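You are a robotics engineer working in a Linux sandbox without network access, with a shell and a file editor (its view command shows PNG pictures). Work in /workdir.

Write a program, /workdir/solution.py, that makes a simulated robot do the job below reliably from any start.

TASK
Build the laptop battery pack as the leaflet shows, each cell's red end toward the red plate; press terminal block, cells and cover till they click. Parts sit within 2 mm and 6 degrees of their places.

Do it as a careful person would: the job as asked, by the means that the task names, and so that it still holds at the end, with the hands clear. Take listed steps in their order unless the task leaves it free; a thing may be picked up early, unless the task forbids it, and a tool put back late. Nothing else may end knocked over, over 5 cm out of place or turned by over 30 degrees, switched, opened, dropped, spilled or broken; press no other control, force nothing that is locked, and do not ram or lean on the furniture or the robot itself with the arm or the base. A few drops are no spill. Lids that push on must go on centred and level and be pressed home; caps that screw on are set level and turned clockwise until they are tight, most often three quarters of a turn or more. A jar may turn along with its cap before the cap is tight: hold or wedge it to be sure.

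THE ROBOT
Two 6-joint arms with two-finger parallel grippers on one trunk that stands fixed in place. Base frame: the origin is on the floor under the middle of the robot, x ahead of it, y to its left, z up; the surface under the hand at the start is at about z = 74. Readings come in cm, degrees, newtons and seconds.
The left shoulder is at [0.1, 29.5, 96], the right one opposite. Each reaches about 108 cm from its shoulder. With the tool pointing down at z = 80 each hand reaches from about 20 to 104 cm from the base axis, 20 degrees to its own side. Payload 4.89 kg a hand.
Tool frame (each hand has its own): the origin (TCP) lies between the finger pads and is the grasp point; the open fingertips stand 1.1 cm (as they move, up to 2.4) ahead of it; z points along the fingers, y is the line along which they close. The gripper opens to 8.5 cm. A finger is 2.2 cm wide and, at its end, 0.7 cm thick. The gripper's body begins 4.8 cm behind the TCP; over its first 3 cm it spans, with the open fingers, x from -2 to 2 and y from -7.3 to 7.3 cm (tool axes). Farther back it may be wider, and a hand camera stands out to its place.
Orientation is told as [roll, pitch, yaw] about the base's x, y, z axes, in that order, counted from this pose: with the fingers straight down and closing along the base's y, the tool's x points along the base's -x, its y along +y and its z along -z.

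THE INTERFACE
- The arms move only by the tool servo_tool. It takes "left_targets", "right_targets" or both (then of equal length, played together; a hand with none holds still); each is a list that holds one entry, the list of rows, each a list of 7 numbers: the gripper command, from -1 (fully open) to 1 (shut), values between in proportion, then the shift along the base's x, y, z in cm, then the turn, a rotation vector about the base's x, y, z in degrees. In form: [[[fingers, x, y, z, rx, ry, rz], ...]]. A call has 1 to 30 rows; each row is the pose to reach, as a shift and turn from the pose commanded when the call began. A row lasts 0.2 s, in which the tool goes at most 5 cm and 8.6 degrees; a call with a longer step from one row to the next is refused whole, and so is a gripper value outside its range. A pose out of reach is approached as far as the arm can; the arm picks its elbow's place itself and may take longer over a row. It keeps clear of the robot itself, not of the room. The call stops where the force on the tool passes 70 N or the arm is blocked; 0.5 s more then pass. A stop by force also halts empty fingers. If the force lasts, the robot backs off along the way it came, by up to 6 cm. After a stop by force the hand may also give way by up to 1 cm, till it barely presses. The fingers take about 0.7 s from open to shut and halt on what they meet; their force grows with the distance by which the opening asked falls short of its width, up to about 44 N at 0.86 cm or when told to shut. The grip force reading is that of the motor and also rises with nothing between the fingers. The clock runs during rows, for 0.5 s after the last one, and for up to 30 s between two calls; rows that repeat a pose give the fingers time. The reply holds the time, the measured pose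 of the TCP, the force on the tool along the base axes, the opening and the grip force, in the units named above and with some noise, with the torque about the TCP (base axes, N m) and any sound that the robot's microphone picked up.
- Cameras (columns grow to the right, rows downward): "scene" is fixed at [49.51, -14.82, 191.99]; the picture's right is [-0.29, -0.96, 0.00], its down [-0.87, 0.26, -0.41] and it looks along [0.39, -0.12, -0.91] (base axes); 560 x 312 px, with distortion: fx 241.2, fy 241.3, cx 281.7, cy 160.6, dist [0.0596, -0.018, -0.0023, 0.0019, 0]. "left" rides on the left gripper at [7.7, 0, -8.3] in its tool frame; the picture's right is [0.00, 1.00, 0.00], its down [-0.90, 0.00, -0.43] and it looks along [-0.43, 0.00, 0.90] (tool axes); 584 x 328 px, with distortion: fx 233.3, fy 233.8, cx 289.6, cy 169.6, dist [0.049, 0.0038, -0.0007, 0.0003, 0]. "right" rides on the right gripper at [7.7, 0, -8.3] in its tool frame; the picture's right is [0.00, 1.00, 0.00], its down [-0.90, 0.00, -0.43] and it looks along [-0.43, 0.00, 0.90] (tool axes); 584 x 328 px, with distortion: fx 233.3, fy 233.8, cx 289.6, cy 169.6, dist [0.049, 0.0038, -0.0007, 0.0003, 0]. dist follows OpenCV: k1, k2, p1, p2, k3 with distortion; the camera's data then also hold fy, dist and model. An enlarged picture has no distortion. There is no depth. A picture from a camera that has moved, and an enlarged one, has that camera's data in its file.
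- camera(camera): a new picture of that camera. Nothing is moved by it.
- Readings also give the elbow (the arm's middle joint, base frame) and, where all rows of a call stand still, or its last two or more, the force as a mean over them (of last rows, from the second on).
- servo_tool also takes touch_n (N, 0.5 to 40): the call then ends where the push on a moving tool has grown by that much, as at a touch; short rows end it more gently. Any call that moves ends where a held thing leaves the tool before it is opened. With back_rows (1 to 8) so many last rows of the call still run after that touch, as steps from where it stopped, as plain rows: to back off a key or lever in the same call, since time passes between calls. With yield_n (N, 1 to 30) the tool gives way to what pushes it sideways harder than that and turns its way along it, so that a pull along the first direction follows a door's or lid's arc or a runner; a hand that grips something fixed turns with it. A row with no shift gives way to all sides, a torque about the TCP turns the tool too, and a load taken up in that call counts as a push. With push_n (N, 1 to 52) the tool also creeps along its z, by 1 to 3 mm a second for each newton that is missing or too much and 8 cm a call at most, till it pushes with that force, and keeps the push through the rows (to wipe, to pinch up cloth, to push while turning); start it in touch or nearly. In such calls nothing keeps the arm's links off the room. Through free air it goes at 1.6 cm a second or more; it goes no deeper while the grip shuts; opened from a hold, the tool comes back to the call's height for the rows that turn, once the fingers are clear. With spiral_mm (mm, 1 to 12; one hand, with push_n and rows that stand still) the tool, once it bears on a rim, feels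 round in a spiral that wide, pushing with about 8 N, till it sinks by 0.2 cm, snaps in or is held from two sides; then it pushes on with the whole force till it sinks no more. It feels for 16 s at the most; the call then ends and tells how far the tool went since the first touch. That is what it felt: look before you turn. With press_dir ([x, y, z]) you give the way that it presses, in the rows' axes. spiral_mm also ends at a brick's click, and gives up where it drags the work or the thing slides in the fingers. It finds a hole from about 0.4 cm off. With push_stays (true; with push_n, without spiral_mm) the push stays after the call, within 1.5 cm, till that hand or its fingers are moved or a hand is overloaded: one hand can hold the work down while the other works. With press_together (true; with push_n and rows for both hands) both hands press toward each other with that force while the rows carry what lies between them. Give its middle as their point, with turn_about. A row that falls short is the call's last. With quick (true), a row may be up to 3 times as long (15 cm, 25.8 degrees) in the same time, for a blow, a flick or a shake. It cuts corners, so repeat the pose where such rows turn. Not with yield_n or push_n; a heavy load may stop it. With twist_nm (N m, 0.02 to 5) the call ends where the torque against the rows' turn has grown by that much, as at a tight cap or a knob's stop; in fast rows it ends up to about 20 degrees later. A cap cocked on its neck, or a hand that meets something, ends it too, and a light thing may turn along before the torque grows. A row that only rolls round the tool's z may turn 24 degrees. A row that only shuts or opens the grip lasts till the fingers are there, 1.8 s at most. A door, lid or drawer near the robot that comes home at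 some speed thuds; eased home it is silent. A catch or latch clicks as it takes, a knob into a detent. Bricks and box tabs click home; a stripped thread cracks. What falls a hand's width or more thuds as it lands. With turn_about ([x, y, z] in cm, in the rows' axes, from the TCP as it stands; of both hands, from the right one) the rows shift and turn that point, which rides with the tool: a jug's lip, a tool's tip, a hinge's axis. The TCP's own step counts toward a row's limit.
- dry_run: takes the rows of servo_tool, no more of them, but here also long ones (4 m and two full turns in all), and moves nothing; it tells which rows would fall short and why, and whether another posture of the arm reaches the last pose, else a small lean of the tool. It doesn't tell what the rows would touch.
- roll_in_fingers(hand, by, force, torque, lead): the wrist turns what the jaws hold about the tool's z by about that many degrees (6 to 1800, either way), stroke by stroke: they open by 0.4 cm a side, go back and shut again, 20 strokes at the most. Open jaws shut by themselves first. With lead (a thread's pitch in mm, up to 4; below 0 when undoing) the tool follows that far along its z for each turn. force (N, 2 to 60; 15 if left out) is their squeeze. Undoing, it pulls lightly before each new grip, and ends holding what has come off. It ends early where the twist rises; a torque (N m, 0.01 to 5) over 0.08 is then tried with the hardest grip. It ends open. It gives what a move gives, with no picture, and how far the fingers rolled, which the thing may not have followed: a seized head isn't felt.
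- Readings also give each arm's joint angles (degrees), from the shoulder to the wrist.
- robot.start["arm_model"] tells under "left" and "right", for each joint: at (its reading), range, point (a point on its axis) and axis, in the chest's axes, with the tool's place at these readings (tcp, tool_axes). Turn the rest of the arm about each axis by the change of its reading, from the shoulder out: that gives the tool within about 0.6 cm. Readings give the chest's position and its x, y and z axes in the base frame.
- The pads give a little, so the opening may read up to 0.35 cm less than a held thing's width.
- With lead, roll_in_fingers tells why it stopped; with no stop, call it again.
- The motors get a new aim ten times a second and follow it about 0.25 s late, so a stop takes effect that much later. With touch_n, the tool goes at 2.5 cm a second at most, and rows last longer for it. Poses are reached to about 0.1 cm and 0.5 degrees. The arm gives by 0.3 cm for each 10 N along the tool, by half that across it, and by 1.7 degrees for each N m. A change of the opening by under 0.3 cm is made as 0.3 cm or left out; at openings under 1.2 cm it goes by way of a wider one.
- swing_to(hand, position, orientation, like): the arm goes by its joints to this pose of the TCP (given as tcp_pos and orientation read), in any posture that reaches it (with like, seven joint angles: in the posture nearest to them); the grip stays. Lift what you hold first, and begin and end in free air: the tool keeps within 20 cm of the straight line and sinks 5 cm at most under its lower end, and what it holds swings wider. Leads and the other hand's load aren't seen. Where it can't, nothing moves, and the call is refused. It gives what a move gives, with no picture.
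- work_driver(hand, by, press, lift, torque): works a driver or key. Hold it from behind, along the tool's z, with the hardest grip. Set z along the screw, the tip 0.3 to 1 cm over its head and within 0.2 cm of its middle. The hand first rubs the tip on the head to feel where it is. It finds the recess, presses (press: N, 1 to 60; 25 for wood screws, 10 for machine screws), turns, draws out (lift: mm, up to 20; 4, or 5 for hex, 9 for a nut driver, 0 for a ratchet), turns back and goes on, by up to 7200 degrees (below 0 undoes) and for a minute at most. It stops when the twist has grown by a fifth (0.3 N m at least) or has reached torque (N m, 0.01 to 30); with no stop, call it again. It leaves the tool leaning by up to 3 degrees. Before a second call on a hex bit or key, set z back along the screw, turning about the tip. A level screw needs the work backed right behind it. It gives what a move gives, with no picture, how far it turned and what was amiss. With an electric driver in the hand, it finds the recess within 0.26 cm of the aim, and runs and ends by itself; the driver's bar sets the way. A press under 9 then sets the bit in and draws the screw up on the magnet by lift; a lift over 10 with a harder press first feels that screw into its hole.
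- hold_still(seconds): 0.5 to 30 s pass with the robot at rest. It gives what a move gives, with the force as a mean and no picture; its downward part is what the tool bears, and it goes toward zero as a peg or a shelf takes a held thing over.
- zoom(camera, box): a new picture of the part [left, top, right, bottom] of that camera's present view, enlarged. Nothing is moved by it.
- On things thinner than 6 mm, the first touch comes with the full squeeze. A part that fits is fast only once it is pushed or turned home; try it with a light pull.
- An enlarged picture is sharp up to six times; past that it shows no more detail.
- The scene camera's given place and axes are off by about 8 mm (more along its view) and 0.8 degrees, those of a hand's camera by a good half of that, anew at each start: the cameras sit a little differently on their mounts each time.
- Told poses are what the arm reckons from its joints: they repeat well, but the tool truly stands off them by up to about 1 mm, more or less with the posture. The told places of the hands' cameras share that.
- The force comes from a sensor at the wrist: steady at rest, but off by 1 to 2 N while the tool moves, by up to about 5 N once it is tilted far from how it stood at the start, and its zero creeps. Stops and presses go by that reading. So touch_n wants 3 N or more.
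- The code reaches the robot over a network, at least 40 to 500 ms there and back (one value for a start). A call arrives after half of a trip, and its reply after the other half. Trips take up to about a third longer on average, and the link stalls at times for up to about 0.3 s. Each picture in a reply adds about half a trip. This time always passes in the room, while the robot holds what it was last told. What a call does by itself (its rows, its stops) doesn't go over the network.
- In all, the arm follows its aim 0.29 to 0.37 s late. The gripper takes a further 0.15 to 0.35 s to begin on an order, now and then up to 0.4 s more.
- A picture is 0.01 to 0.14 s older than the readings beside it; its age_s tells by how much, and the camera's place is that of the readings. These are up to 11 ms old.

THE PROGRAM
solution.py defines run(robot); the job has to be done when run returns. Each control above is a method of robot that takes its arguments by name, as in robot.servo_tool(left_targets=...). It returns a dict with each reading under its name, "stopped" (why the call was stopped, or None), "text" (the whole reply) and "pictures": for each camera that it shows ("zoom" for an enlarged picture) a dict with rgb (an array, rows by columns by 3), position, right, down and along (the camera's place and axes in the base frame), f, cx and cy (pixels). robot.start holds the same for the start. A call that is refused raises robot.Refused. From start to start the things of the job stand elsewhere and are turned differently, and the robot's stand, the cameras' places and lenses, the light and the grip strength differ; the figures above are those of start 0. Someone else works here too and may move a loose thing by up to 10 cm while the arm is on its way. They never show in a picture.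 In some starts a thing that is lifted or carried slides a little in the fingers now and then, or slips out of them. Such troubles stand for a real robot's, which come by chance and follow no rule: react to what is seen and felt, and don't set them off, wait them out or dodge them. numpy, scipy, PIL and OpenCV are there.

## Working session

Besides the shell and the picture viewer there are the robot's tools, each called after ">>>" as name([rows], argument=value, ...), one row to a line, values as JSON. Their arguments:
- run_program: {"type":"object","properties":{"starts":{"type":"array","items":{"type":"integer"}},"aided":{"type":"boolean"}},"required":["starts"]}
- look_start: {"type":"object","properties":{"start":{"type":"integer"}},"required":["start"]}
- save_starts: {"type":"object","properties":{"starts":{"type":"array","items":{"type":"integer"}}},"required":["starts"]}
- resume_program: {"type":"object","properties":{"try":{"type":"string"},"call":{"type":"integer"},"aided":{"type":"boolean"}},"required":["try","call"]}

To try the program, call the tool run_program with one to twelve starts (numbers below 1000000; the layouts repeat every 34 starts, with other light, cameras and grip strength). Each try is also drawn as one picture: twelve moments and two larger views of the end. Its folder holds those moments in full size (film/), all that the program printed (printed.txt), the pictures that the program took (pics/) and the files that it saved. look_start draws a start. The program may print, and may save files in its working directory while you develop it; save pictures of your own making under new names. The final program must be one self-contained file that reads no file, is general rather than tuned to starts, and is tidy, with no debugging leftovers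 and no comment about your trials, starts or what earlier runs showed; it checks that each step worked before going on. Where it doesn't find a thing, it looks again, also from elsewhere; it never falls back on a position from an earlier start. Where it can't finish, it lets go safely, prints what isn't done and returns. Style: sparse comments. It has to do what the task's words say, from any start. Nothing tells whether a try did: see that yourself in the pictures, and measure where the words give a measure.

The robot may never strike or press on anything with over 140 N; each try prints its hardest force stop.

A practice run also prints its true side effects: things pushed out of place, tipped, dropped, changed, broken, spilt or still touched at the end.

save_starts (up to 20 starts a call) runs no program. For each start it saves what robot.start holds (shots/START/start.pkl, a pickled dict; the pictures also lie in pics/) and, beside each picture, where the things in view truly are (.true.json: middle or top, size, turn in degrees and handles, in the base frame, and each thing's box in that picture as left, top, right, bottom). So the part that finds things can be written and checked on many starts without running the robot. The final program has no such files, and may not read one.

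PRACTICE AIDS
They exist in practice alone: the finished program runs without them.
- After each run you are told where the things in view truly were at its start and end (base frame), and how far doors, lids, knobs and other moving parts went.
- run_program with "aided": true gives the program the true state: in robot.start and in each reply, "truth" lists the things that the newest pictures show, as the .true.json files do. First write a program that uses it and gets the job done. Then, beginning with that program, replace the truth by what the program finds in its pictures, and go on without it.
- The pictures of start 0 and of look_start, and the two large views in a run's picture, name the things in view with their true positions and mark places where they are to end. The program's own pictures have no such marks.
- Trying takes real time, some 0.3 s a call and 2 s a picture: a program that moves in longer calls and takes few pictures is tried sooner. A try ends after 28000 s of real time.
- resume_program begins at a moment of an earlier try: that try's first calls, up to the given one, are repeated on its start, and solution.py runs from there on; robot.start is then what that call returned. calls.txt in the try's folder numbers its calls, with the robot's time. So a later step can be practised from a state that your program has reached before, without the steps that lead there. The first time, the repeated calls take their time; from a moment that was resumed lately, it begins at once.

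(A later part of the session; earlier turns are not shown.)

View /tmp/m.png

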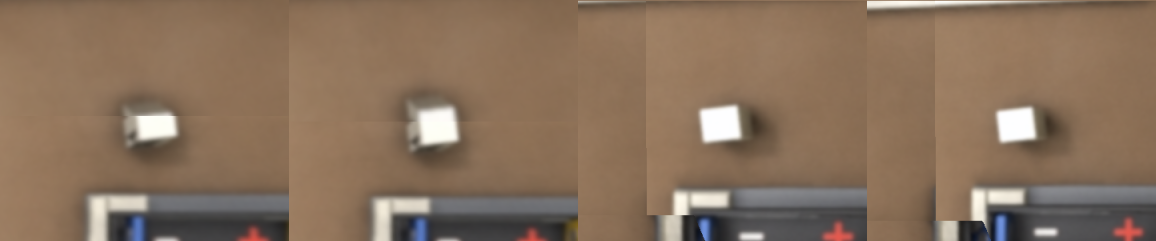

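```bash
cd /workdir/dev; wc -l p1_core.py p2_see.py p3_work.py; cat p3_work.py | sed -n 1,420p
```

```text
  483 p1_core.py
  344 p2_see.py
  663 p3_work.py
 1490 total


# ---------------------------------------------------------------- choosing a hold

BITE = {CELL: 1.16, COVER: 0.95, BLOCK: 0.45}
AXES = np.r_[np.eye(3), -np.eye(3)]


class Hold:
    """A way to take a part, in the part's own frame. The z of face is the side that is to be up afterwards,
    its y the line of the jaws. use: "fit" it, "stand" it on edge with the other hand, or set it "aside"."""

    def __init__(self, grip, face, width, slack, use):
        self.grip, self.face, self.width, self.use = grip, face, width, use
        self.opening = max(width + slack, 1.25)

    def centred(self, held):
        """The part's pose in the grip frame once the jaws have centred and squared it."""
        return Pose(held.p * (1, 0, 1), turned(swing(held.R @ self.face.R[:, 1], (0, 1, 0))) @ held.R)


def holds(part, pose):
    """Yields (effort, hold) for the ways to take a part that lies so."""
    for up, across, slack in product(AXES, AXES, (1.4, 0.6)):
        if (pose.R @ up)[2] < 0.55 or up @ across:
            continue
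        face = Pose((0, 0, 0), np.c_[np.cross(across, up), across, up])
        length, width, height = 2 * np.abs(face.R.T @ part.half)
        if width > 7:
            continue
        tips, tight = at(z=tip_depth(width)), 0.5 * (slack < 1)
        proper = up[2] > 0 and across[0 if part is BLOCK else 1] != 0
        shifts = np.array([0, -0.5, 0.5, -1, 1, -1.7, 1.7][:7 if part is CELL else 5]) * max(0.5, length * 0.17)
        rolls = (0, -3, 3, -6, 6) if part is COVER else (0,)
        for shift, lean, roll in product(shifts, (0, -10, 10, -25, 25), rolls):
            bite = min(BITE.get(part, 0.7), height - 0.05) - 1.1 * abs(np.sin(np.radians(lean)))
            grip = face @ at(shift, 0, height / 2 - bite, 0, lean, roll) @ tips
            use = "aside"
            if proper and abs(lean) <= 10 and (part is not BLOCK or shift == lean == 0):
                use = "fit"
            elif height < 0.5 and across[2] and lean == 0 and length / 2 - shift > 2.6:
                use = "stand"
            effort = 6 * (1 - up[2]) + 6 * (use == "aside") + 0.3 * abs(shift) + 0.06 * abs(lean) + 0.4 * abs(roll)
            yield effort + tight + 0.05 * (pose @ grip).tilt, Hold(grip, face, width, slack, use)
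        if height < 0.5:
            # A corner of the fingertips reaches down between ribs.
            grip = face @ at(0, 0, 0.05 - height / 2, 0, 40) @ at(-1.1) @ tips
            yield 15.5 + tight, Hold(grip, face, width, slack, "aside")
        if part is BLOCK:
            # Taken with the hand leaning one way and set down leaning the other, it rolls onto its next side.
            for lean in (55, -35):
                side, (sine, cosine) = np.sign(lean), np.abs(at(yaw=lean).R[1, :2])
                x, z = max(1.1 * cosine + 0.1, length - 0.75), max(1.1 * sine + 0.1, height - 0.75)
                grip = face @ at(side * (x - length / 2), 0, z - height / 2, 0, lean) @ tips
                after = face @ at(pitch=90 * side)
                yield 6 * (1 - after.R[2, 2]) + 7.5 + tight, Hold(grip, after, width, slack, "aside")


def surface(part):
    """Points all over a part, in its own frame."""
    if part is CELL:
        return np.array([(x, CELL_RADIUS * np.cos(a), CELL_RADIUS * np.sin(a))
                         for x in np.linspace(-1, 1, 18) * part.half[0] for a in np.radians(np.arange(0, 360, 20))])
    points = np.array(list(product(*(np.linspace(-h, h, int(h / 0.2) + 2) for h in part.half))))
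    return points[(np.abs(points) > part.half - 1e-6).any(1)]


def shell_surface():
    along, across = np.arange(-11.3, 13.4, 0.35), np.arange(-2.25, 3.3, 0.35)
    return np.array([(x, y, 0) for x in np.arange(-12.5, 14.6, 0.5) for y in np.arange(-3.2, 4.3, 0.5)]
                    + [(x, y, RIB_TOP) for x in along for y in (-2.25, 0, 2.25, 3.2) if x < 10.3 or y not in (0, 2.25)]
                    + [(x, y, RIB_TOP) for x in (-11.3, 13.3) for y in across if x < 0 or abs(y - SHELL_MIDDLE[1]) > 1.4]
                    + [(x, y, RIB_TOP) for x in along[along > 12] for y in (-0.95, 1.9)]
                    + [(x, y, 1.5) for x in (-11.0, 13.0) for y in (-1.9, 2.85)])


def resemblance(grip, other):
    """How likely a grip is to fail where the other one did."""
    same_line = abs(grip.R[:, 1] @ other.R[:, 1]) > 0.9 and grip.R[:, 2] @ other.R[:, 2] > 0.88
    return 0.5 * grip.near(other, 0.3, 5) + 0.5 * (same_line and np.linalg.norm(grip.p - other.p) < 2.0)


def finger_corners(opening):
    boxes = [(low + high) / 2 + corners(1, 1, -1, 1) * (high - low) / 2 for low, high in finger_boxes(opening)]
    return np.concatenate([box * (1, side, 1) for box in boxes for side in (-1, 1)])


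def room_for(grip, openings, cloud):
    """How near the fingers come to these points; below 0 where they would be in the way."""
    q = grip.inv() @ cloud
    q[:, 1] = np.abs(q[:, 1])
    room = 1.0
    for low, high in (box for opening in openings for box in finger_boxes(opening)):
        room = np.maximum(low - q, q - high).max(1).min(initial=room)
    return room


# ---------------------------------------------------------------- the job

STEPS = [(RED, at(10.5, 0.05, 0.85, 90)), (BLUE, at(-10.5, 0.05, 0.85, 90)),
         (LINK, at(3.5, 0.05, 0.85, 90)), (LINK, at(-3.5, 0.05, 0.85, 90)),
         (BOARD, at(0, CHANNEL_Y, 0.85)), (BLOCK, at(12.75, 0.475, 0.75, 90)),
         *((CELL, at(bay * PLATE_PITCH, row * ROW_Y, 0.92)) for row in (1, -1) for bay in (-1, 0, 1)),
         (COVER, at(*SHELL_MIDDLE, 1.45))]
PARTS = (COVER, CELL, RED, BLUE, LINK, BOARD, BLOCK)
CLICKING = (BLOCK, CELL, COVER)
CARRY_HEIGHT = 3.3
TURNING_ROOM = ((-22, -14), (28, 6))
MAP_SCALE = 4
PARKED = at(40, 38, 112)
HAND_POINTS = [(-8, 0, 9), (0, -4.5, 6), (0, 4.5, 6), (0, 0, 1)]


class Missed(Exception):
    """A try that did not work out; it can be made again."""


class Blocked(Missed):
    """The part would not go into its seat."""


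class Unseated(Missed):
    """The part was let go at its seat but does not sit in it."""


def alike(part, pose):
    """The poses in which a part is as good as in this one."""
    return [pose] if part in CLICKING else [pose, pose @ at(yaw=180)]


def follow_marks(view, shell):
    """The shell's pose, brought up to date by those of its marks that the view shows."""
    rows, misses = [np.diag([0.2, 0.2, 3.0])], [np.zeros(3)]
    for point, ray in read_marks(view, shell):
        eye, way = shell.inv() @ view.camera.p, shell.R.T @ view.camera.R @ (*ray, 1)
        rows.append([[1, 0, -point[1]], [0, 1, point[0]]])
        misses.append((eye - way * eye[2] / way[2] - point)[:2])
    x, y, turn = np.linalg.lstsq(np.concatenate(rows), np.concatenate(misses), rcond=None)[0]
    return shell @ at(x, y, 0, np.degrees(turn))


def in_hand(part, held, view):
    """The held part's pose in the grip frame, after whatever sliding the view shows."""
    grip, views = view.grip, [view.unmasked()]
    firm, share = track(part, grip @ held, views, (0.01, 0.05, 0.01, 0.1, 0.1, 0.3), (0.25, 0.12), grip.R)
    slid, better = track(part, firm, views, (0.15, 0.002, 0.2, 0.1, 6, 0.05), (0.4, 0.25, 0.12), grip.R)
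    return grip.inv() @ (slid if better > share + 0.12 else firm)


def lies_in(part, pose, seat):
    """Whether a part lies so near its seat that it needs no more than a press."""
    if part not in CLICKING:
        return any(pose.near(way, 0.17, 5) for way in alike(part, seat))
    off = seat.inv() @ pose
    return np.hypot(*off.p[:2]) < 0.3 and off.p[2] < 0.6 and np.linalg.norm(seat.turn_to(pose)) < 6


class Builder:
    def __init__(self, robot):
        self.hand, self.helper = Hand(robot, "right"), Hand(robot, "left")
        self.shell = self.points = self.clutter = self.load = None
        self.leads = {part: [] for part in PARTS}
        self.done, self.landed, self.bad_grips, self.unseated = [], [], [], 0

    @property
    def bench_z(self):
        return self.shell.p[2] - FLOOR

    def inward(self, pose):
        """The pose, drawn in to where the hand can turn without its camera meeting anything."""
        x, y, z = self.shell.inv() @ pose.p
        return Pose(self.shell @ (*np.clip((x, y), *TURNING_ROOM), z), pose.R)

    def intrudes(self, grip):
        """How far the hand or the arm comes into the space kept clear round the wall, leaflet, shelf and bench-top boxes."""
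        hand, limbs = grip @ HAND_POINTS, self.hand.limbs(grip)
        x, y, z = (self.shell.inv() @ np.r_[hand, limbs]).T
        shelf, boxes = np.min([x - 28.5, -27 - y, 15.5 - z], axis=0), np.min([-28 - x, y - 11, 12 - z], axis=0)
        depth = np.max([x - 57, y - 19 - 0.7 * z, shelf, boxes], axis=0) + np.repeat([4.0, 8.0], [len(hand), len(limbs)])
        return max(depth.max(), 11 - z[len(hand):].min(), 0)

    def sticks_out(self, grip):
        """How far the camera stands beyond the open part of the bench; much more where anything intrudes."""
        camera = (self.shell.inv() @ self.hand.camera_at(grip).p)[:2]
        return float(np.linalg.norm(camera - np.clip(camera, (-27, -22), (44, 12))) + 12 * self.intrudes(grip))

    def go(self, *poses, hand=None, **options):
        if (hand or self.hand).move(*poses, **options):
            raise Missed("the hand met something on its way")

    def travel(self, pose):
        """Empty-handed: up, across and down."""
        hand = self.hand
        start = hand.commanded
        height = max(self.bench_z + 7, min(start.p[2], pose.p[2]))
        way = [p.raised(max(height - p.p[2], 0)) for p in (start, pose)]
        if abs(hand.numbers(pose)[5] - hand.aim[5]) > 25:
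            way[1:1] = [self.inward(p) for p in way]
        self.go(*way, pose)

    def lift(self, height):
        self.hand.move(self.hand.commanded @ at(z=height), step=1.5)

    def outlook(self, point, distance):
        """A pose that looks down on a point, leaning out where that is far."""
        for pitch in range(14, -31, -4):
            grip = self.hand.facing(point, 0, pitch, distance)
            if self.hand.reaches(grip, 1.6):
                break
        return grip

    def survey(self, close=False):
        """Looks the bench over; notes where it is bare and, for each kind of part, where one seems to lie."""
        hand, views = self.hand, []
        hand.aim_fingers(1.4)
        columns, rows, distance = ((-22, -4, 14, 32), (-16, -4, 9), 27) if close else ((-17, 21), (-12, 9), 37)
        if (self.shell.inv() @ hand.pose.p)[0] > 0:
            columns = columns[::-1]
        for k, x in enumerate(columns):
            for y in rows[::-1 if k % 2 else 1]:
                middle = at(*(self.shell @ (x, y, -FLOOR)))
                self.travel(self.outlook(middle @ (distance / 6, 0, 0), distance))
                views.append(hand.look(middle @ corners(0.38 * distance, 0.65 * distance)))
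        area = (self.shell @ at(6, -1.5, -FLOOR), 38, 21.5)
        rgb, self.points, seen = mosaic(views, *area, MAP_SCALE)
        shade = np.log(cv2.blur(rgb, (3, 3)) + 6)
        shade -= np.median(shade, axis=(0, 1))
        self.clutter = np.float32(~seen | (np.ptp(shade, axis=2) > 0.13) | (np.abs(shade[..., 1]) > 0.4))
        self.clutter[self.beneath(self.shell @ at(*SHELL_MIDDLE), (13.5, 3.6))] = 3.0
        for part in PARTS:
            found = spot(part, views, *area) if self.wanted(part) else []
            self.leads[part] = sorted(((self.rank(part, pose, score), pose) for score, pose in found), key=lambda lead: -lead[0])

    def beneath(self, pose, half):
        return (np.abs(pose.levelled().inv() @ self.points)[..., :2] < half).all(2)

    def rank(self, part, pose, score):
        """Discounts look-alikes. Of several, one on the shell goes first, then the cell that could soonest roll off the bench."""
        x, y, _ = self.shell.inv() @ pose.p
        in_line = part is CELL and abs(pose.R[:, 0] @ self.shell.R[:, 1]) < 0.2
        if any(kind is part and np.hypot((x - seat.p[0]) / (2.5 if in_line else 1), y - seat.p[1]) < 1.0
               for kind, seat in self.done + self.landed):
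            return 0.0
        on_shell = abs(x - SHELL_MIDDLE[0]) < 14.5 and abs(y - SHELL_MIDDLE[1]) < 3.6
        if part in (CELL, LINK) and on_shell:
            return 1.5 * score
        if part is CELL:
            return min(score, 0.7) - 0.002 * y
        other = COVER if part is BLOCK else CELL
        on_other = any(value > 0.65 and (np.abs(lead.inv() @ pose.p) < other.half + (0, 0, 9)).all()
                       for value, lead in self.leads[other])
        return score * (0.6 if y > 16.5 or on_other or part is BLOCK and on_shell else 1.0)

    def is_fitted(self, pose):
        """Whether a part that is in its seat already takes up this place."""
        return any((np.abs((self.shell @ seat).inv() @ pose.p) < part.half + 0.2).all() for part, seat in self.done + self.landed)

    def wanted(self, part):
        """The seats for this kind of part that are still to be filled."""
        return [seat for kind, seat in STEPS if kind is part and (kind, seat) not in self.done]

    def solid(self):
        """Points on the shell and on the parts in it."""
        return self.shell @ np.concatenate([shell_surface()] + [seat @ surface(part) for part, seat in self.done + self.landed])

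    def identify(self, part, views, rough, *hints):
        seats = [self.shell @ seat for kind, seat in STEPS if kind is part]
        near = [seat for seat in seats if np.linalg.norm((seat.p - rough.p)[:2]) < 2.5]
        return recognise(part, views, rough, [*hints, *near], self.bench_z, self.solid())

    def obstacles(self, near, views):
        """Points on the shell and on the parts around this place."""
        cloud = [self.solid()]
        for part in PARTS:
            for score, pose in self.leads[part][:len(self.wanted(part))]:
                if score > 0.5 and 0.7 < np.linalg.norm((pose.p - near)[:2]) < part.half[0] + 7:
                    seen, share = track(part, pose, views, (0.5, 0.5, 0.4, 1, 3, 5)) if views else (pose, 0)
                    cloud.append((seen if share > 0.6 else pose) @ surface(part))
        cloud = np.concatenate(cloud)
        return cloud[np.linalg.norm(cloud - near, axis=1) < 11]

    def choose_hold(self, part, pose, views, stay=False):
        """The easiest hold that the arm reaches and that leaves the fingers room."""
        hand, options = self.hand, []
        for effort, hold in holds(part, pose):
            grip = pose @ hold.grip
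            rise = max(self.bench_z + 0.06 - (grip @ finger_corners(hold.width))[:, 2].min(), 0)
            grip = grip.raised(rise)
            hold.grip = pose.inv() @ grip
            if hand.reaches(grip, 0.5) and hand.reaches(grip @ at(z=3.5), 0.3):
                effort += (4 * rise + 0.25 * self.sticks_out(grip) + 0.006 * abs(grip.yaw)
                           + (stay and not hand.pose.near(grip, 6, 15))
                           + 6 * sum(resemblance(grip, bad) for bad in self.bad_grips))
                options.append((effort, hold))
        if not options:
            raise Missed(f"the {part.name} is out of reach")
        cloud, best = self.obstacles(pose.p, views), (np.inf, None)
        for effort, hold in sorted(options, key=lambda option: option[0]):
            if effort > best[0]:
                break
            room = room_for(pose @ hold.grip, (hold.opening, hold.width), cloud)
            effort += 6 * max(0.25 - room, 0) + 10 * (room < 0)
            if effort < best[0]:
                best = (effort, hold)
        return best[1]

    def examine(self, part, pose):
        """Looks at a part from one side or two; gives the views, its pose and how well they agree."""
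        hand, views, seen = self.hand, [], pose
        side = np.sign(at(yaw=pose.yaw).R[:, 1] @ (self.shell.p - pose.p)) or 1.0
        grips = [[at(*pose.p[:2], self.bench_z + 10.5, pose.yaw) @ at(0, y * side, 0, turn) @ at(2) for y in (9, -8, 16)]
                 for turn in (0, 180)]
        first, second, spare = min(grips, key=lambda g: 0.01 * abs(g[0].yaw) + self.sticks_out(g[0]))
        hand.aim_fingers(1.4)
        for station in (first, spare if self.intrudes(second) else second):
            self.travel(hand.within_reach(station))
            views.append(hand.look(pose @ part.box(2.0), self.shell))
            seen, share = self.identify(part, views, pose, seen)
            if share < 0.25 or share > 0.8 and part in CLICKING and seen.tilt < 5 and lowest(part, seen) < self.bench_z + 0.25:
                break
        return views, seen, share

    def approach(self, part, pose):
        """Gives the part's pose and a hold on it, from just above it. One that has fallen into a seat is left there."""
        hand = self.hand
        sides, pose, share = self.examine(part, pose)
        views = sides
        for _ in range(4):
            if self.is_fitted(pose):
                break
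            for seat in self.wanted(part):
                if share > 0.45 and lies_in(part, pose, self.shell @ seat) and self.unseated < 3:
                    self.landed.append((part, seat))
                    return None
            if share < (0.65 if part is BLOCK else 0.5) or agreement(part, pose, views[-1:]) < 0.3:
                break
            hold = self.choose_hold(part, pose, views, stay=views != sides)
            above = pose @ hold.grip @ at(z=3.5)
            hand.aim_fingers(hold.opening)
            if views != sides and hand.pose.near(above, 1.5, 15):
                return pose, hold
            self.travel(above)
            views = sides + [hand.look(pose @ part.box(2.0 if part is CELL else 1.2), self.shell)]
            pose, share = self.identify(part, views, pose)
        return None

    def find(self, part, seat):
        for search, tries in (("known", 1), ("wide", 2), ("wide", 3), ("close", 6), ("close", 6)):
            if search != "known":
                self.survey(search == "close")
            for _ in range(tries):
                found = None
                if (part, seat) not in self.landed and self.leads[part] and self.leads[part][0][0] > 0:
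                    found = self.approach(part, self.leads[part].pop(0)[1])
                if found or (part, seat) in self.landed:
                    return found
        raise Failed(f"the {part.name} was not found")

    def take(self, part, pose, hold):
        """Grips the part and lifts it; gives its pose in the grip frame."""
        hand, grip = self.hand, pose @ hold.grip
        flat = part not in CLICKING and abs(hold.face.R[1, 2]) > 0.5
        hand.follow_reading()
        self.go(grip @ at(z=2.0))
        if hand.touch(grip @ at(z=-0.3 * flat), 4.0, 0.3) and flat:
            hand.press(3.0)
        if hand.pose.near(grip, 0.3 + 0.1 * flat, 3):
            if hand.grasp(hold.width, flat * (hold.width - 0.45)):
                held = hold.centred(hand.pose.inv() @ pose)
                self.load = (part, held, hold)
                if not hand.touch(hand.commanded @ at(z=1.2), 15.0, 0.4):
                    if lowest(part, pose) < self.bench_z + 0.25 and pose.tilt < 3:
                        self.clutter[self.beneath(pose, part.half[:2] + 1.0)] = 0.0
                    return held
            hand.set_opening(hold.opening)
        self.bad_grips.append(grip)
        raise Missed(f"the {part.name} was not gripped")

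    def crowding(self, half_x, half_y):
        """For each point of the bench, how much stands within these distances of it."""
        return cv2.blur(self.clutter, (int(2 * half_x * MAP_SCALE) | 1, int(2 * half_y * MAP_SCALE) | 1))

    def route(self, part, start, end):
        """Where to turn and where to come in from, so that a part that slips is likely to fall on bare mat."""
        places = (self.shell.inv() @ self.points)[..., :2]
        turns = places[::4, ::4].reshape(-1, 2)
        turns = turns[(np.clip(turns, *TURNING_ROOM) == turns).all(1)]
        start_xy, end_xy = ((self.shell.inv() @ pose.p)[:2] for pose in (start, end))
        passing, turning = (self.crowding(k * part.half[0] + 1, k * part.half[0] + 1) for k in (0.5, 0.85))

        def look_up(values, xy):
            column, row = np.moveaxis(np.round((xy - places[0, 0]) * MAP_SCALE).astype(int), -1, 0)
            return values[np.clip(row, 0, values.shape[0] - 1), np.clip(column, 0, values.shape[1] - 1)]

        def leg(a, b):
            along = a + (b - a) * np.linspace(0, 1, 25)[:, None, None]
            return (look_up(passing, along).mean(0) + 0.12) * np.linalg.norm(b - a, axis=-1) / 3.0

        rows, options = abs(wrap(end.yaw - start.yaw)) / 8 + 1, []
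        for lane in (-5.5, 6.5):
            beside = np.array([end_xy[0], lane])
            cost = leg(start_xy, turns) + rows * look_up(turning, turns) + leg(turns, beside) + leg(beside[None], end_xy)
            options.append((cost.min(), turns[cost.argmin()], beside))
        return [self.shell @ (*xy, 0) for xy in min(options, key=lambda option: option[0])[1:]]

    def carry(self, part, held, goal, into_shell=False):
        """Takes the held part, just clear of everything, to above the goal."""
        start, end = (p.raised(max(self.bench_z + CARRY_HEIGHT - lowest(part, p), 0)) for p in (self.hand.commanded @ held, goal))
        stops = [(self.inward(start).p, start), (self.inward(end).p, end)]
        if into_shell:
            turn, beside = (end.p, end.p) if part is COVER else self.route(part, start, end)
            stops = [(turn, start), (turn, end), (beside, end)]
        way = [start, *(Pose((*place[:2], max(start.p[2], end.p[2])), pose.R) for place, pose in stops), end]
        self.go(*(self.hand.within_reach(p @ held.inv()) for p in way[:-1]), end @ held.inv(), step=3.0)
        return end

    def let_go(self, width):
        self.hand.set_opening(max(1.4, width + 0.45))
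        self.lift(4.0)
```

```bash
cd /workdir/dev; cat p3_work.py | sed -n 420,900p
```

```text
    def free_spot(self, half_x, half_y, effort):
        """The point that has bare mat this far around it at the least effort, and the whole effort there."""
        x, y = np.moveaxis(self.shell.inv() @ self.points, -1, 0)[:2]
        effort = (effort + 64 * half_x * half_y * self.crowding(half_x, half_y)
                  + 3 * np.maximum(np.abs(x - 3) - 24, 0) + 3 * np.maximum(np.abs(y + 3) - 11, 0))
        return self.points[np.unravel_index(effort.argmin(), effort.shape)], effort.min()

    def set_aside(self, part, held, hold):
        """Puts the held part down on bare mat, where it can be taken properly."""
        hand = self.hand
        now = hand.commanded @ held
        distance = np.linalg.norm((self.points - now.p)[..., :2], axis=2)
        far = np.maximum(np.linalg.norm((self.points - hand.shoulder)[..., :2], axis=2) - 80, 0)
        effort, ways = 0.1 * distance + 20 * (distance < 3) + far, []
        for _ in range(6):
            place, bother = self.free_spot(part.half[0] + 1.8, part.half[1] + 2.6, effort)
            effort = effort + 100 * (np.linalg.norm(self.points - place, axis=2) < 7)
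            for turn in range(0, 360, 30):
                way = at(*place, self.shell.yaw + turn) @ hold.face.inv()
                way = way.raised(self.bench_z - lowest(part, way))
                if part is BLOCK or abs(way.R[:, 0] @ self.shell.R[:, 1]) < 0.3:
                    ways.append((bother + 200 * (not hand.reaches(way.raised(4) @ held.inv()))
                                 + 3 * self.sticks_out(way @ held.inv()) + 0.02 * np.linalg.norm(now.turn_to(way)), way))
        goal = min(ways, key=lambda option: option[0])[1]
        self.carry(part, held, goal)
        self.go(goal.raised(1.0) @ held.inv(), step=1.5)
        hand.touch(goal.raised(-0.6) @ held.inv())
        self.let_go(hold.width + 0.5)
        self.leads[part].insert(0, (1.0, goal))

    def stand_on_edge(self, part, held, hold):
        """The left hand takes the end of a part that lay flat and rolls it a quarter turn; the right takes it anew."""
        hand, helper, thickness = self.hand, self.helper, 2 * part.half[1]
        far = sum(np.maximum(np.linalg.norm((self.points - h.shoulder)[..., :2], axis=2) - reach, 0)
                  for h, reach in ((hand, 78), (helper, 90)))
        place, _ = self.free_spot(3.5, 3.5, 10 * far + 0.1 * np.linalg.norm(self.points - hand.pose.p, axis=2))
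        heading = np.degrees(np.arctan2(*(helper.shoulder - place)[1::-1]))
        self.carry(part, held, at(*place[:2], self.bench_z + 6, heading, -35) @ hold.face.inv())
        end = at(part.half[0] - min(0.45 * part.half[0], 2.0) + tip_depth(thickness), pitch=90)
        side = min((90, -90), key=lambda turn: (hand.pose @ held @ hold.face @ end @ at(yaw=turn) @ (-1, 0, 0))[0])
        end = end @ at(yaw=side)
        try:
            helper.aim_fingers(1.7)
            back = hand.pose @ held @ hold.face @ end @ at(z=4)
            self.go(back @ at(z=10), back, hand=helper)
            now = hand.pose @ in_hand(part, held, hand.look(hand.pose @ held @ part.box(1.0))) @ hold.face
            if helper.touch(now @ end, 6.0, 0.5) or not helper.grasp(thickness):
                raise Missed(f"the {part.name} was not handed over")
            self.let_go(hold.width + 0.3)
            self.go(helper.commanded @ at(yaw=side), hand=helper)
            hold = Hold(at(-0.3, 0, part.half[2] - 0.7 + tip_depth(thickness)), at(), thickness, 1.4, "fit")
            hand.aim_fingers(hold.opening)
            self.go(now @ hold.grip @ at(z=2.0))
            if hand.touch(now @ hold.grip, 6.0, 0.5) or not hand.grasp(thickness):
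                raise Missed(f"the {part.name} was not handed back")
            held = hold.centred(hand.pose.inv() @ now)
            self.load = (part, held, hold)
        finally:
            helper.set_opening(1.7)
            helper.move(helper.commanded @ at(z=14), PARKED)
        return held, hold

    def feel_in(self, grip, along, clear, depth):
        """Lowers the held part in small steps and shifts it wherever something bears it. Gives the grip that went in."""
        for shift in (0, 0.05, -0.05, 0.11, -0.11, 0.17, -0.17, 0.24, -0.24):
            way = Pose(grip.p + shift * along, grip.R)
            free = self.hand.load_at(way.raised(clear))
            heights = np.linspace(clear - 0.25, depth, int((clear - 0.25 - depth) / 0.11) + 2)
            if all(self.hand.load_at(way.raised(height)) - free < 2.2 for height in heights):
                return way
            self.go(way.raised(clear + 0.05))
        return None

    def lower(self, part, grip):
        """Lowers the held part into its seat; whether it went in. Cells and block fit tightly."""
        hand, (along, across, _) = self.hand, self.shell.R.T
        rim = 1.7 if part is CELL else RIB_TOP
        hand.follow_reading()
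        self.go(grip.raised(hand.aim[2] - grip.p[2]), grip.raised(rim + 0.6), step=1.5)
        if part is CELL:
            depth = np.clip(self.shell.p[2] + 1.85 - (grip @ finger_corners(2 * CELL_RADIUS))[:, 2].min(), 0, 1.25)
            return self.feel_in(grip, along, rim + 0.4, depth) is not None
        if part is BLOCK:
            # First between the pocket's sides, then past its low back wall; its outer sill has a lead-in.
            grip = self.feel_in(Pose(grip.p + 0.05 * along, grip.R), across, rim + 0.4, 0.6)
            grip = grip and self.feel_in(grip, along, 0.65, 0.2)
            if grip is None:
                return False
        allowed = 0.55 if part is COVER else 0.3
        hand.touch(grip.raised(-0.3), *((3.0, 0.15) if part is BLOCK else ()))
        if hand.pose.p[2] - grip.p[2] > allowed and part is not BLOCK:
            hand.play([hand.aim] * 3, push_n=9.0, spiral_mm=3.0)
        return hand.pose.p[2] - grip.p[2] < allowed

    def insert(self, part, seat, held, hold):
        hand = self.hand
        seat = min(alike(part, seat), key=lambda s: abs((self.shell @ s @ held.inv()).yaw))
        hover = self.carry(part, held, self.shell @ seat, into_shell=True)
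        for _ in range(3):
            view = hand.look(np.r_[hand.pose @ held @ part.box(0.6), self.shell @ seat @ corners(3, 3)])
            held, self.shell = in_hand(part, held, view), follow_marks(view, self.shell)
            if self.lower(part, self.shell @ seat @ held.inv()):
                if part is COVER:
                    hand.press(25.0)
                self.let_go(hold.width)
                return
            self.go(hover @ held.inv(), step=1.0)
        raise Blocked(f"the {part.name} did not go in")

    def press(self, part, seat, along, force):
        """Presses on a seated part with shut fingers; gives how far it then stands above its seat."""
        hand = self.hand
        top = (self.shell @ seat @ (along, 0, part.half[2])) + (0, 0, tip_depth(0))
        tips = min((at(*top, self.shell.yaw + turn) for turn in (0, 180)), key=lambda p: abs(wrap(p.yaw - hand.pose.yaw)))
        hand.aim_fingers(0)
        self.travel(tips.raised(2.0))
        hand.touch(tips.raised(-0.5), 4.0, 0.4)
        if hand.pose.p[2] - tips.p[2] > 0.3:
            hand.press(10.0)
        if -0.3 < hand.pose.p[2] - tips.p[2] < 0.55:
            hand.press(force)
        height = hand.pose.p[2] - tips.p[2]
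        self.lift(3.0)
        return height

    def press_home(self, part, seat, clicks):
        for force in (26.0, 38.0):
            height = self.press(part, seat, 0, force)
            if not -0.4 < height < 0.05:
                raise Unseated(f"the {part.name} does not lie at its depth")
            if self.hand.clicks > clicks:
                break
        else:
            print(f"No click was heard from the {part.name}, though it lies at its full depth.")
        if part is COVER:
            for along in (-10, 10):
                self.press(part, seat, along, 26.0)

    def sits(self, part, seat):
        """Whether a picture shows the part in its seat."""
        hand, goal = self.hand, self.shell @ seat
        yaw = min((goal.yaw + turn for turn in ((90, 270) if part is BLOCK else (0, 180))), key=lambda a: abs(wrap(a - hand.pose.yaw)))
        grip = at(*goal.p[:2], self.shell.p[2] + (18 if part is COVER else 9), yaw)
        if part not in CLICKING:
            grip = grip @ at(0, 8 if (grip.inv() @ self.shell.p)[1] > 0 else -8, 0)
        hand.aim_fingers(8.5 if part in CLICKING else 1.4)
        self.travel(grip)
        view = hand.look(np.r_[goal @ part.box(1.0), goal @ corners(4, 4)], self.shell)
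        self.shell = follow_marks(view, self.shell)
        goal = self.shell @ seat
        pose, share = track(part, goal, [view], (0.1, 0.1, 0.03, 1, 0.3, 1), (0.25, 0.12))
        return share > 0.45 and pose.near(goal, 0.3, 8)

    def inspect(self):
        """Looks the pack over from above and strikes off what has left its seat; whether anything has."""
        hand, missing = self.hand, [step for step in self.done if step[0] is not BLOCK]
        hand.aim_fingers(8.5)
        for x in (0, -6, 6):
            if missing:
                self.travel(self.outlook(self.shell @ (x, 1.5, 0), 22))
                view = hand.look(self.shell @ corners(11.5, 3.5, 0, 2))
                missing = [(part, seat) for part, seat in missing if painted(view, part, self.shell @ seat) < 0.3]
        for step in missing:
            print(f"The {step[0].name} has left its seat.")
            self.done.remove(step)
        return bool(missing)

    def unload(self):
        """Frees the hand: on bare mat if it can, else on whatever is below."""
        hand = self.hand
        try:
            if hand.holding:
                self.set_aside(*self.load)
        except (Dropped, Missed):
            if hand.holding:
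                hand.empty_below = None
                hand.touch(hand.commanded.raised(self.bench_z + 2 - hand.pose.p[2]))
                self.let_go(hand.opening)
        hand.move(hand.commanded.raised(4.0), step=1.5)

    def attempt(self, part, seat, clicks):
        """One go at a step; False where the part was only set aside for a better hold."""
        found = self.find(part, seat)
        self.landed = [step for step in self.landed if step != (part, seat)]
        if found:
            pose, hold = found
            held = self.take(part, pose, hold)
            if hold.use == "aside":
                self.set_aside(part, held, hold)
                return False
            if hold.use == "stand":
                held, hold = self.stand_on_edge(part, held, hold)
            self.insert(part, seat, held, hold)
        if part in CLICKING:
            self.press_home(part, seat, clicks)
        if found and not self.sits(part, seat):
            raise Unseated(f"the {part.name} is not in its seat")
        return True

    def fit(self, part, seat):
        """Does a step, unless it turns out that an earlier one has to be done again."""
        clicks, self.bad_grips, self.unseated = self.hand.clicks, [], 0
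        for _ in range(14):
            try:
                if self.attempt(part, seat, clicks):
                    self.done.append((part, seat))
                    return
            except (Dropped, Missed, self.hand.robot.Refused) as trouble:
                print(str(trouble) or f"the {part.name} slipped out of the fingers", "- trying again")
                self.unload()
                self.unseated += isinstance(trouble, Unseated)
                self.leads[part] = [(1.0, self.shell @ seat)] if isinstance(trouble, (Unseated, Blocked)) else []
                if isinstance(trouble, Blocked) and self.inspect():
                    return
        raise Failed(f"the {part.name} could not be fitted")

    def build(self):
        hand = self.hand
        self.helper.move(PARKED)
        hand.move(at(*hand.aim[:2], 112))
        self.shell = calibrate(hand)
        for _ in range(2 * len(STEPS)):
            part, seat = next(step for step in STEPS if step not in self.done)
            if part is not COVER or not self.inspect():
                self.fit(part, seat)
            if len(self.done) == len(STEPS):
                return
        raise Failed("parts keep leaving their seats")

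    def withdraw(self):
        self.unload()
        self.hand.aim_fingers(8.5)
        self.hand.move(self.hand.within_reach(self.hand.commanded.raised(12.0)))


def run(robot):
    builder = Builder(robot)
    try:
        builder.build()
        print("The battery pack is built.")
    except (Failed, robot.Refused) as trouble:
        print(f"Stopped: {trouble}. Not fitted:", ", ".join(step[0].name for step in STEPS if step not in builder.done))
    builder.withdraw()
```

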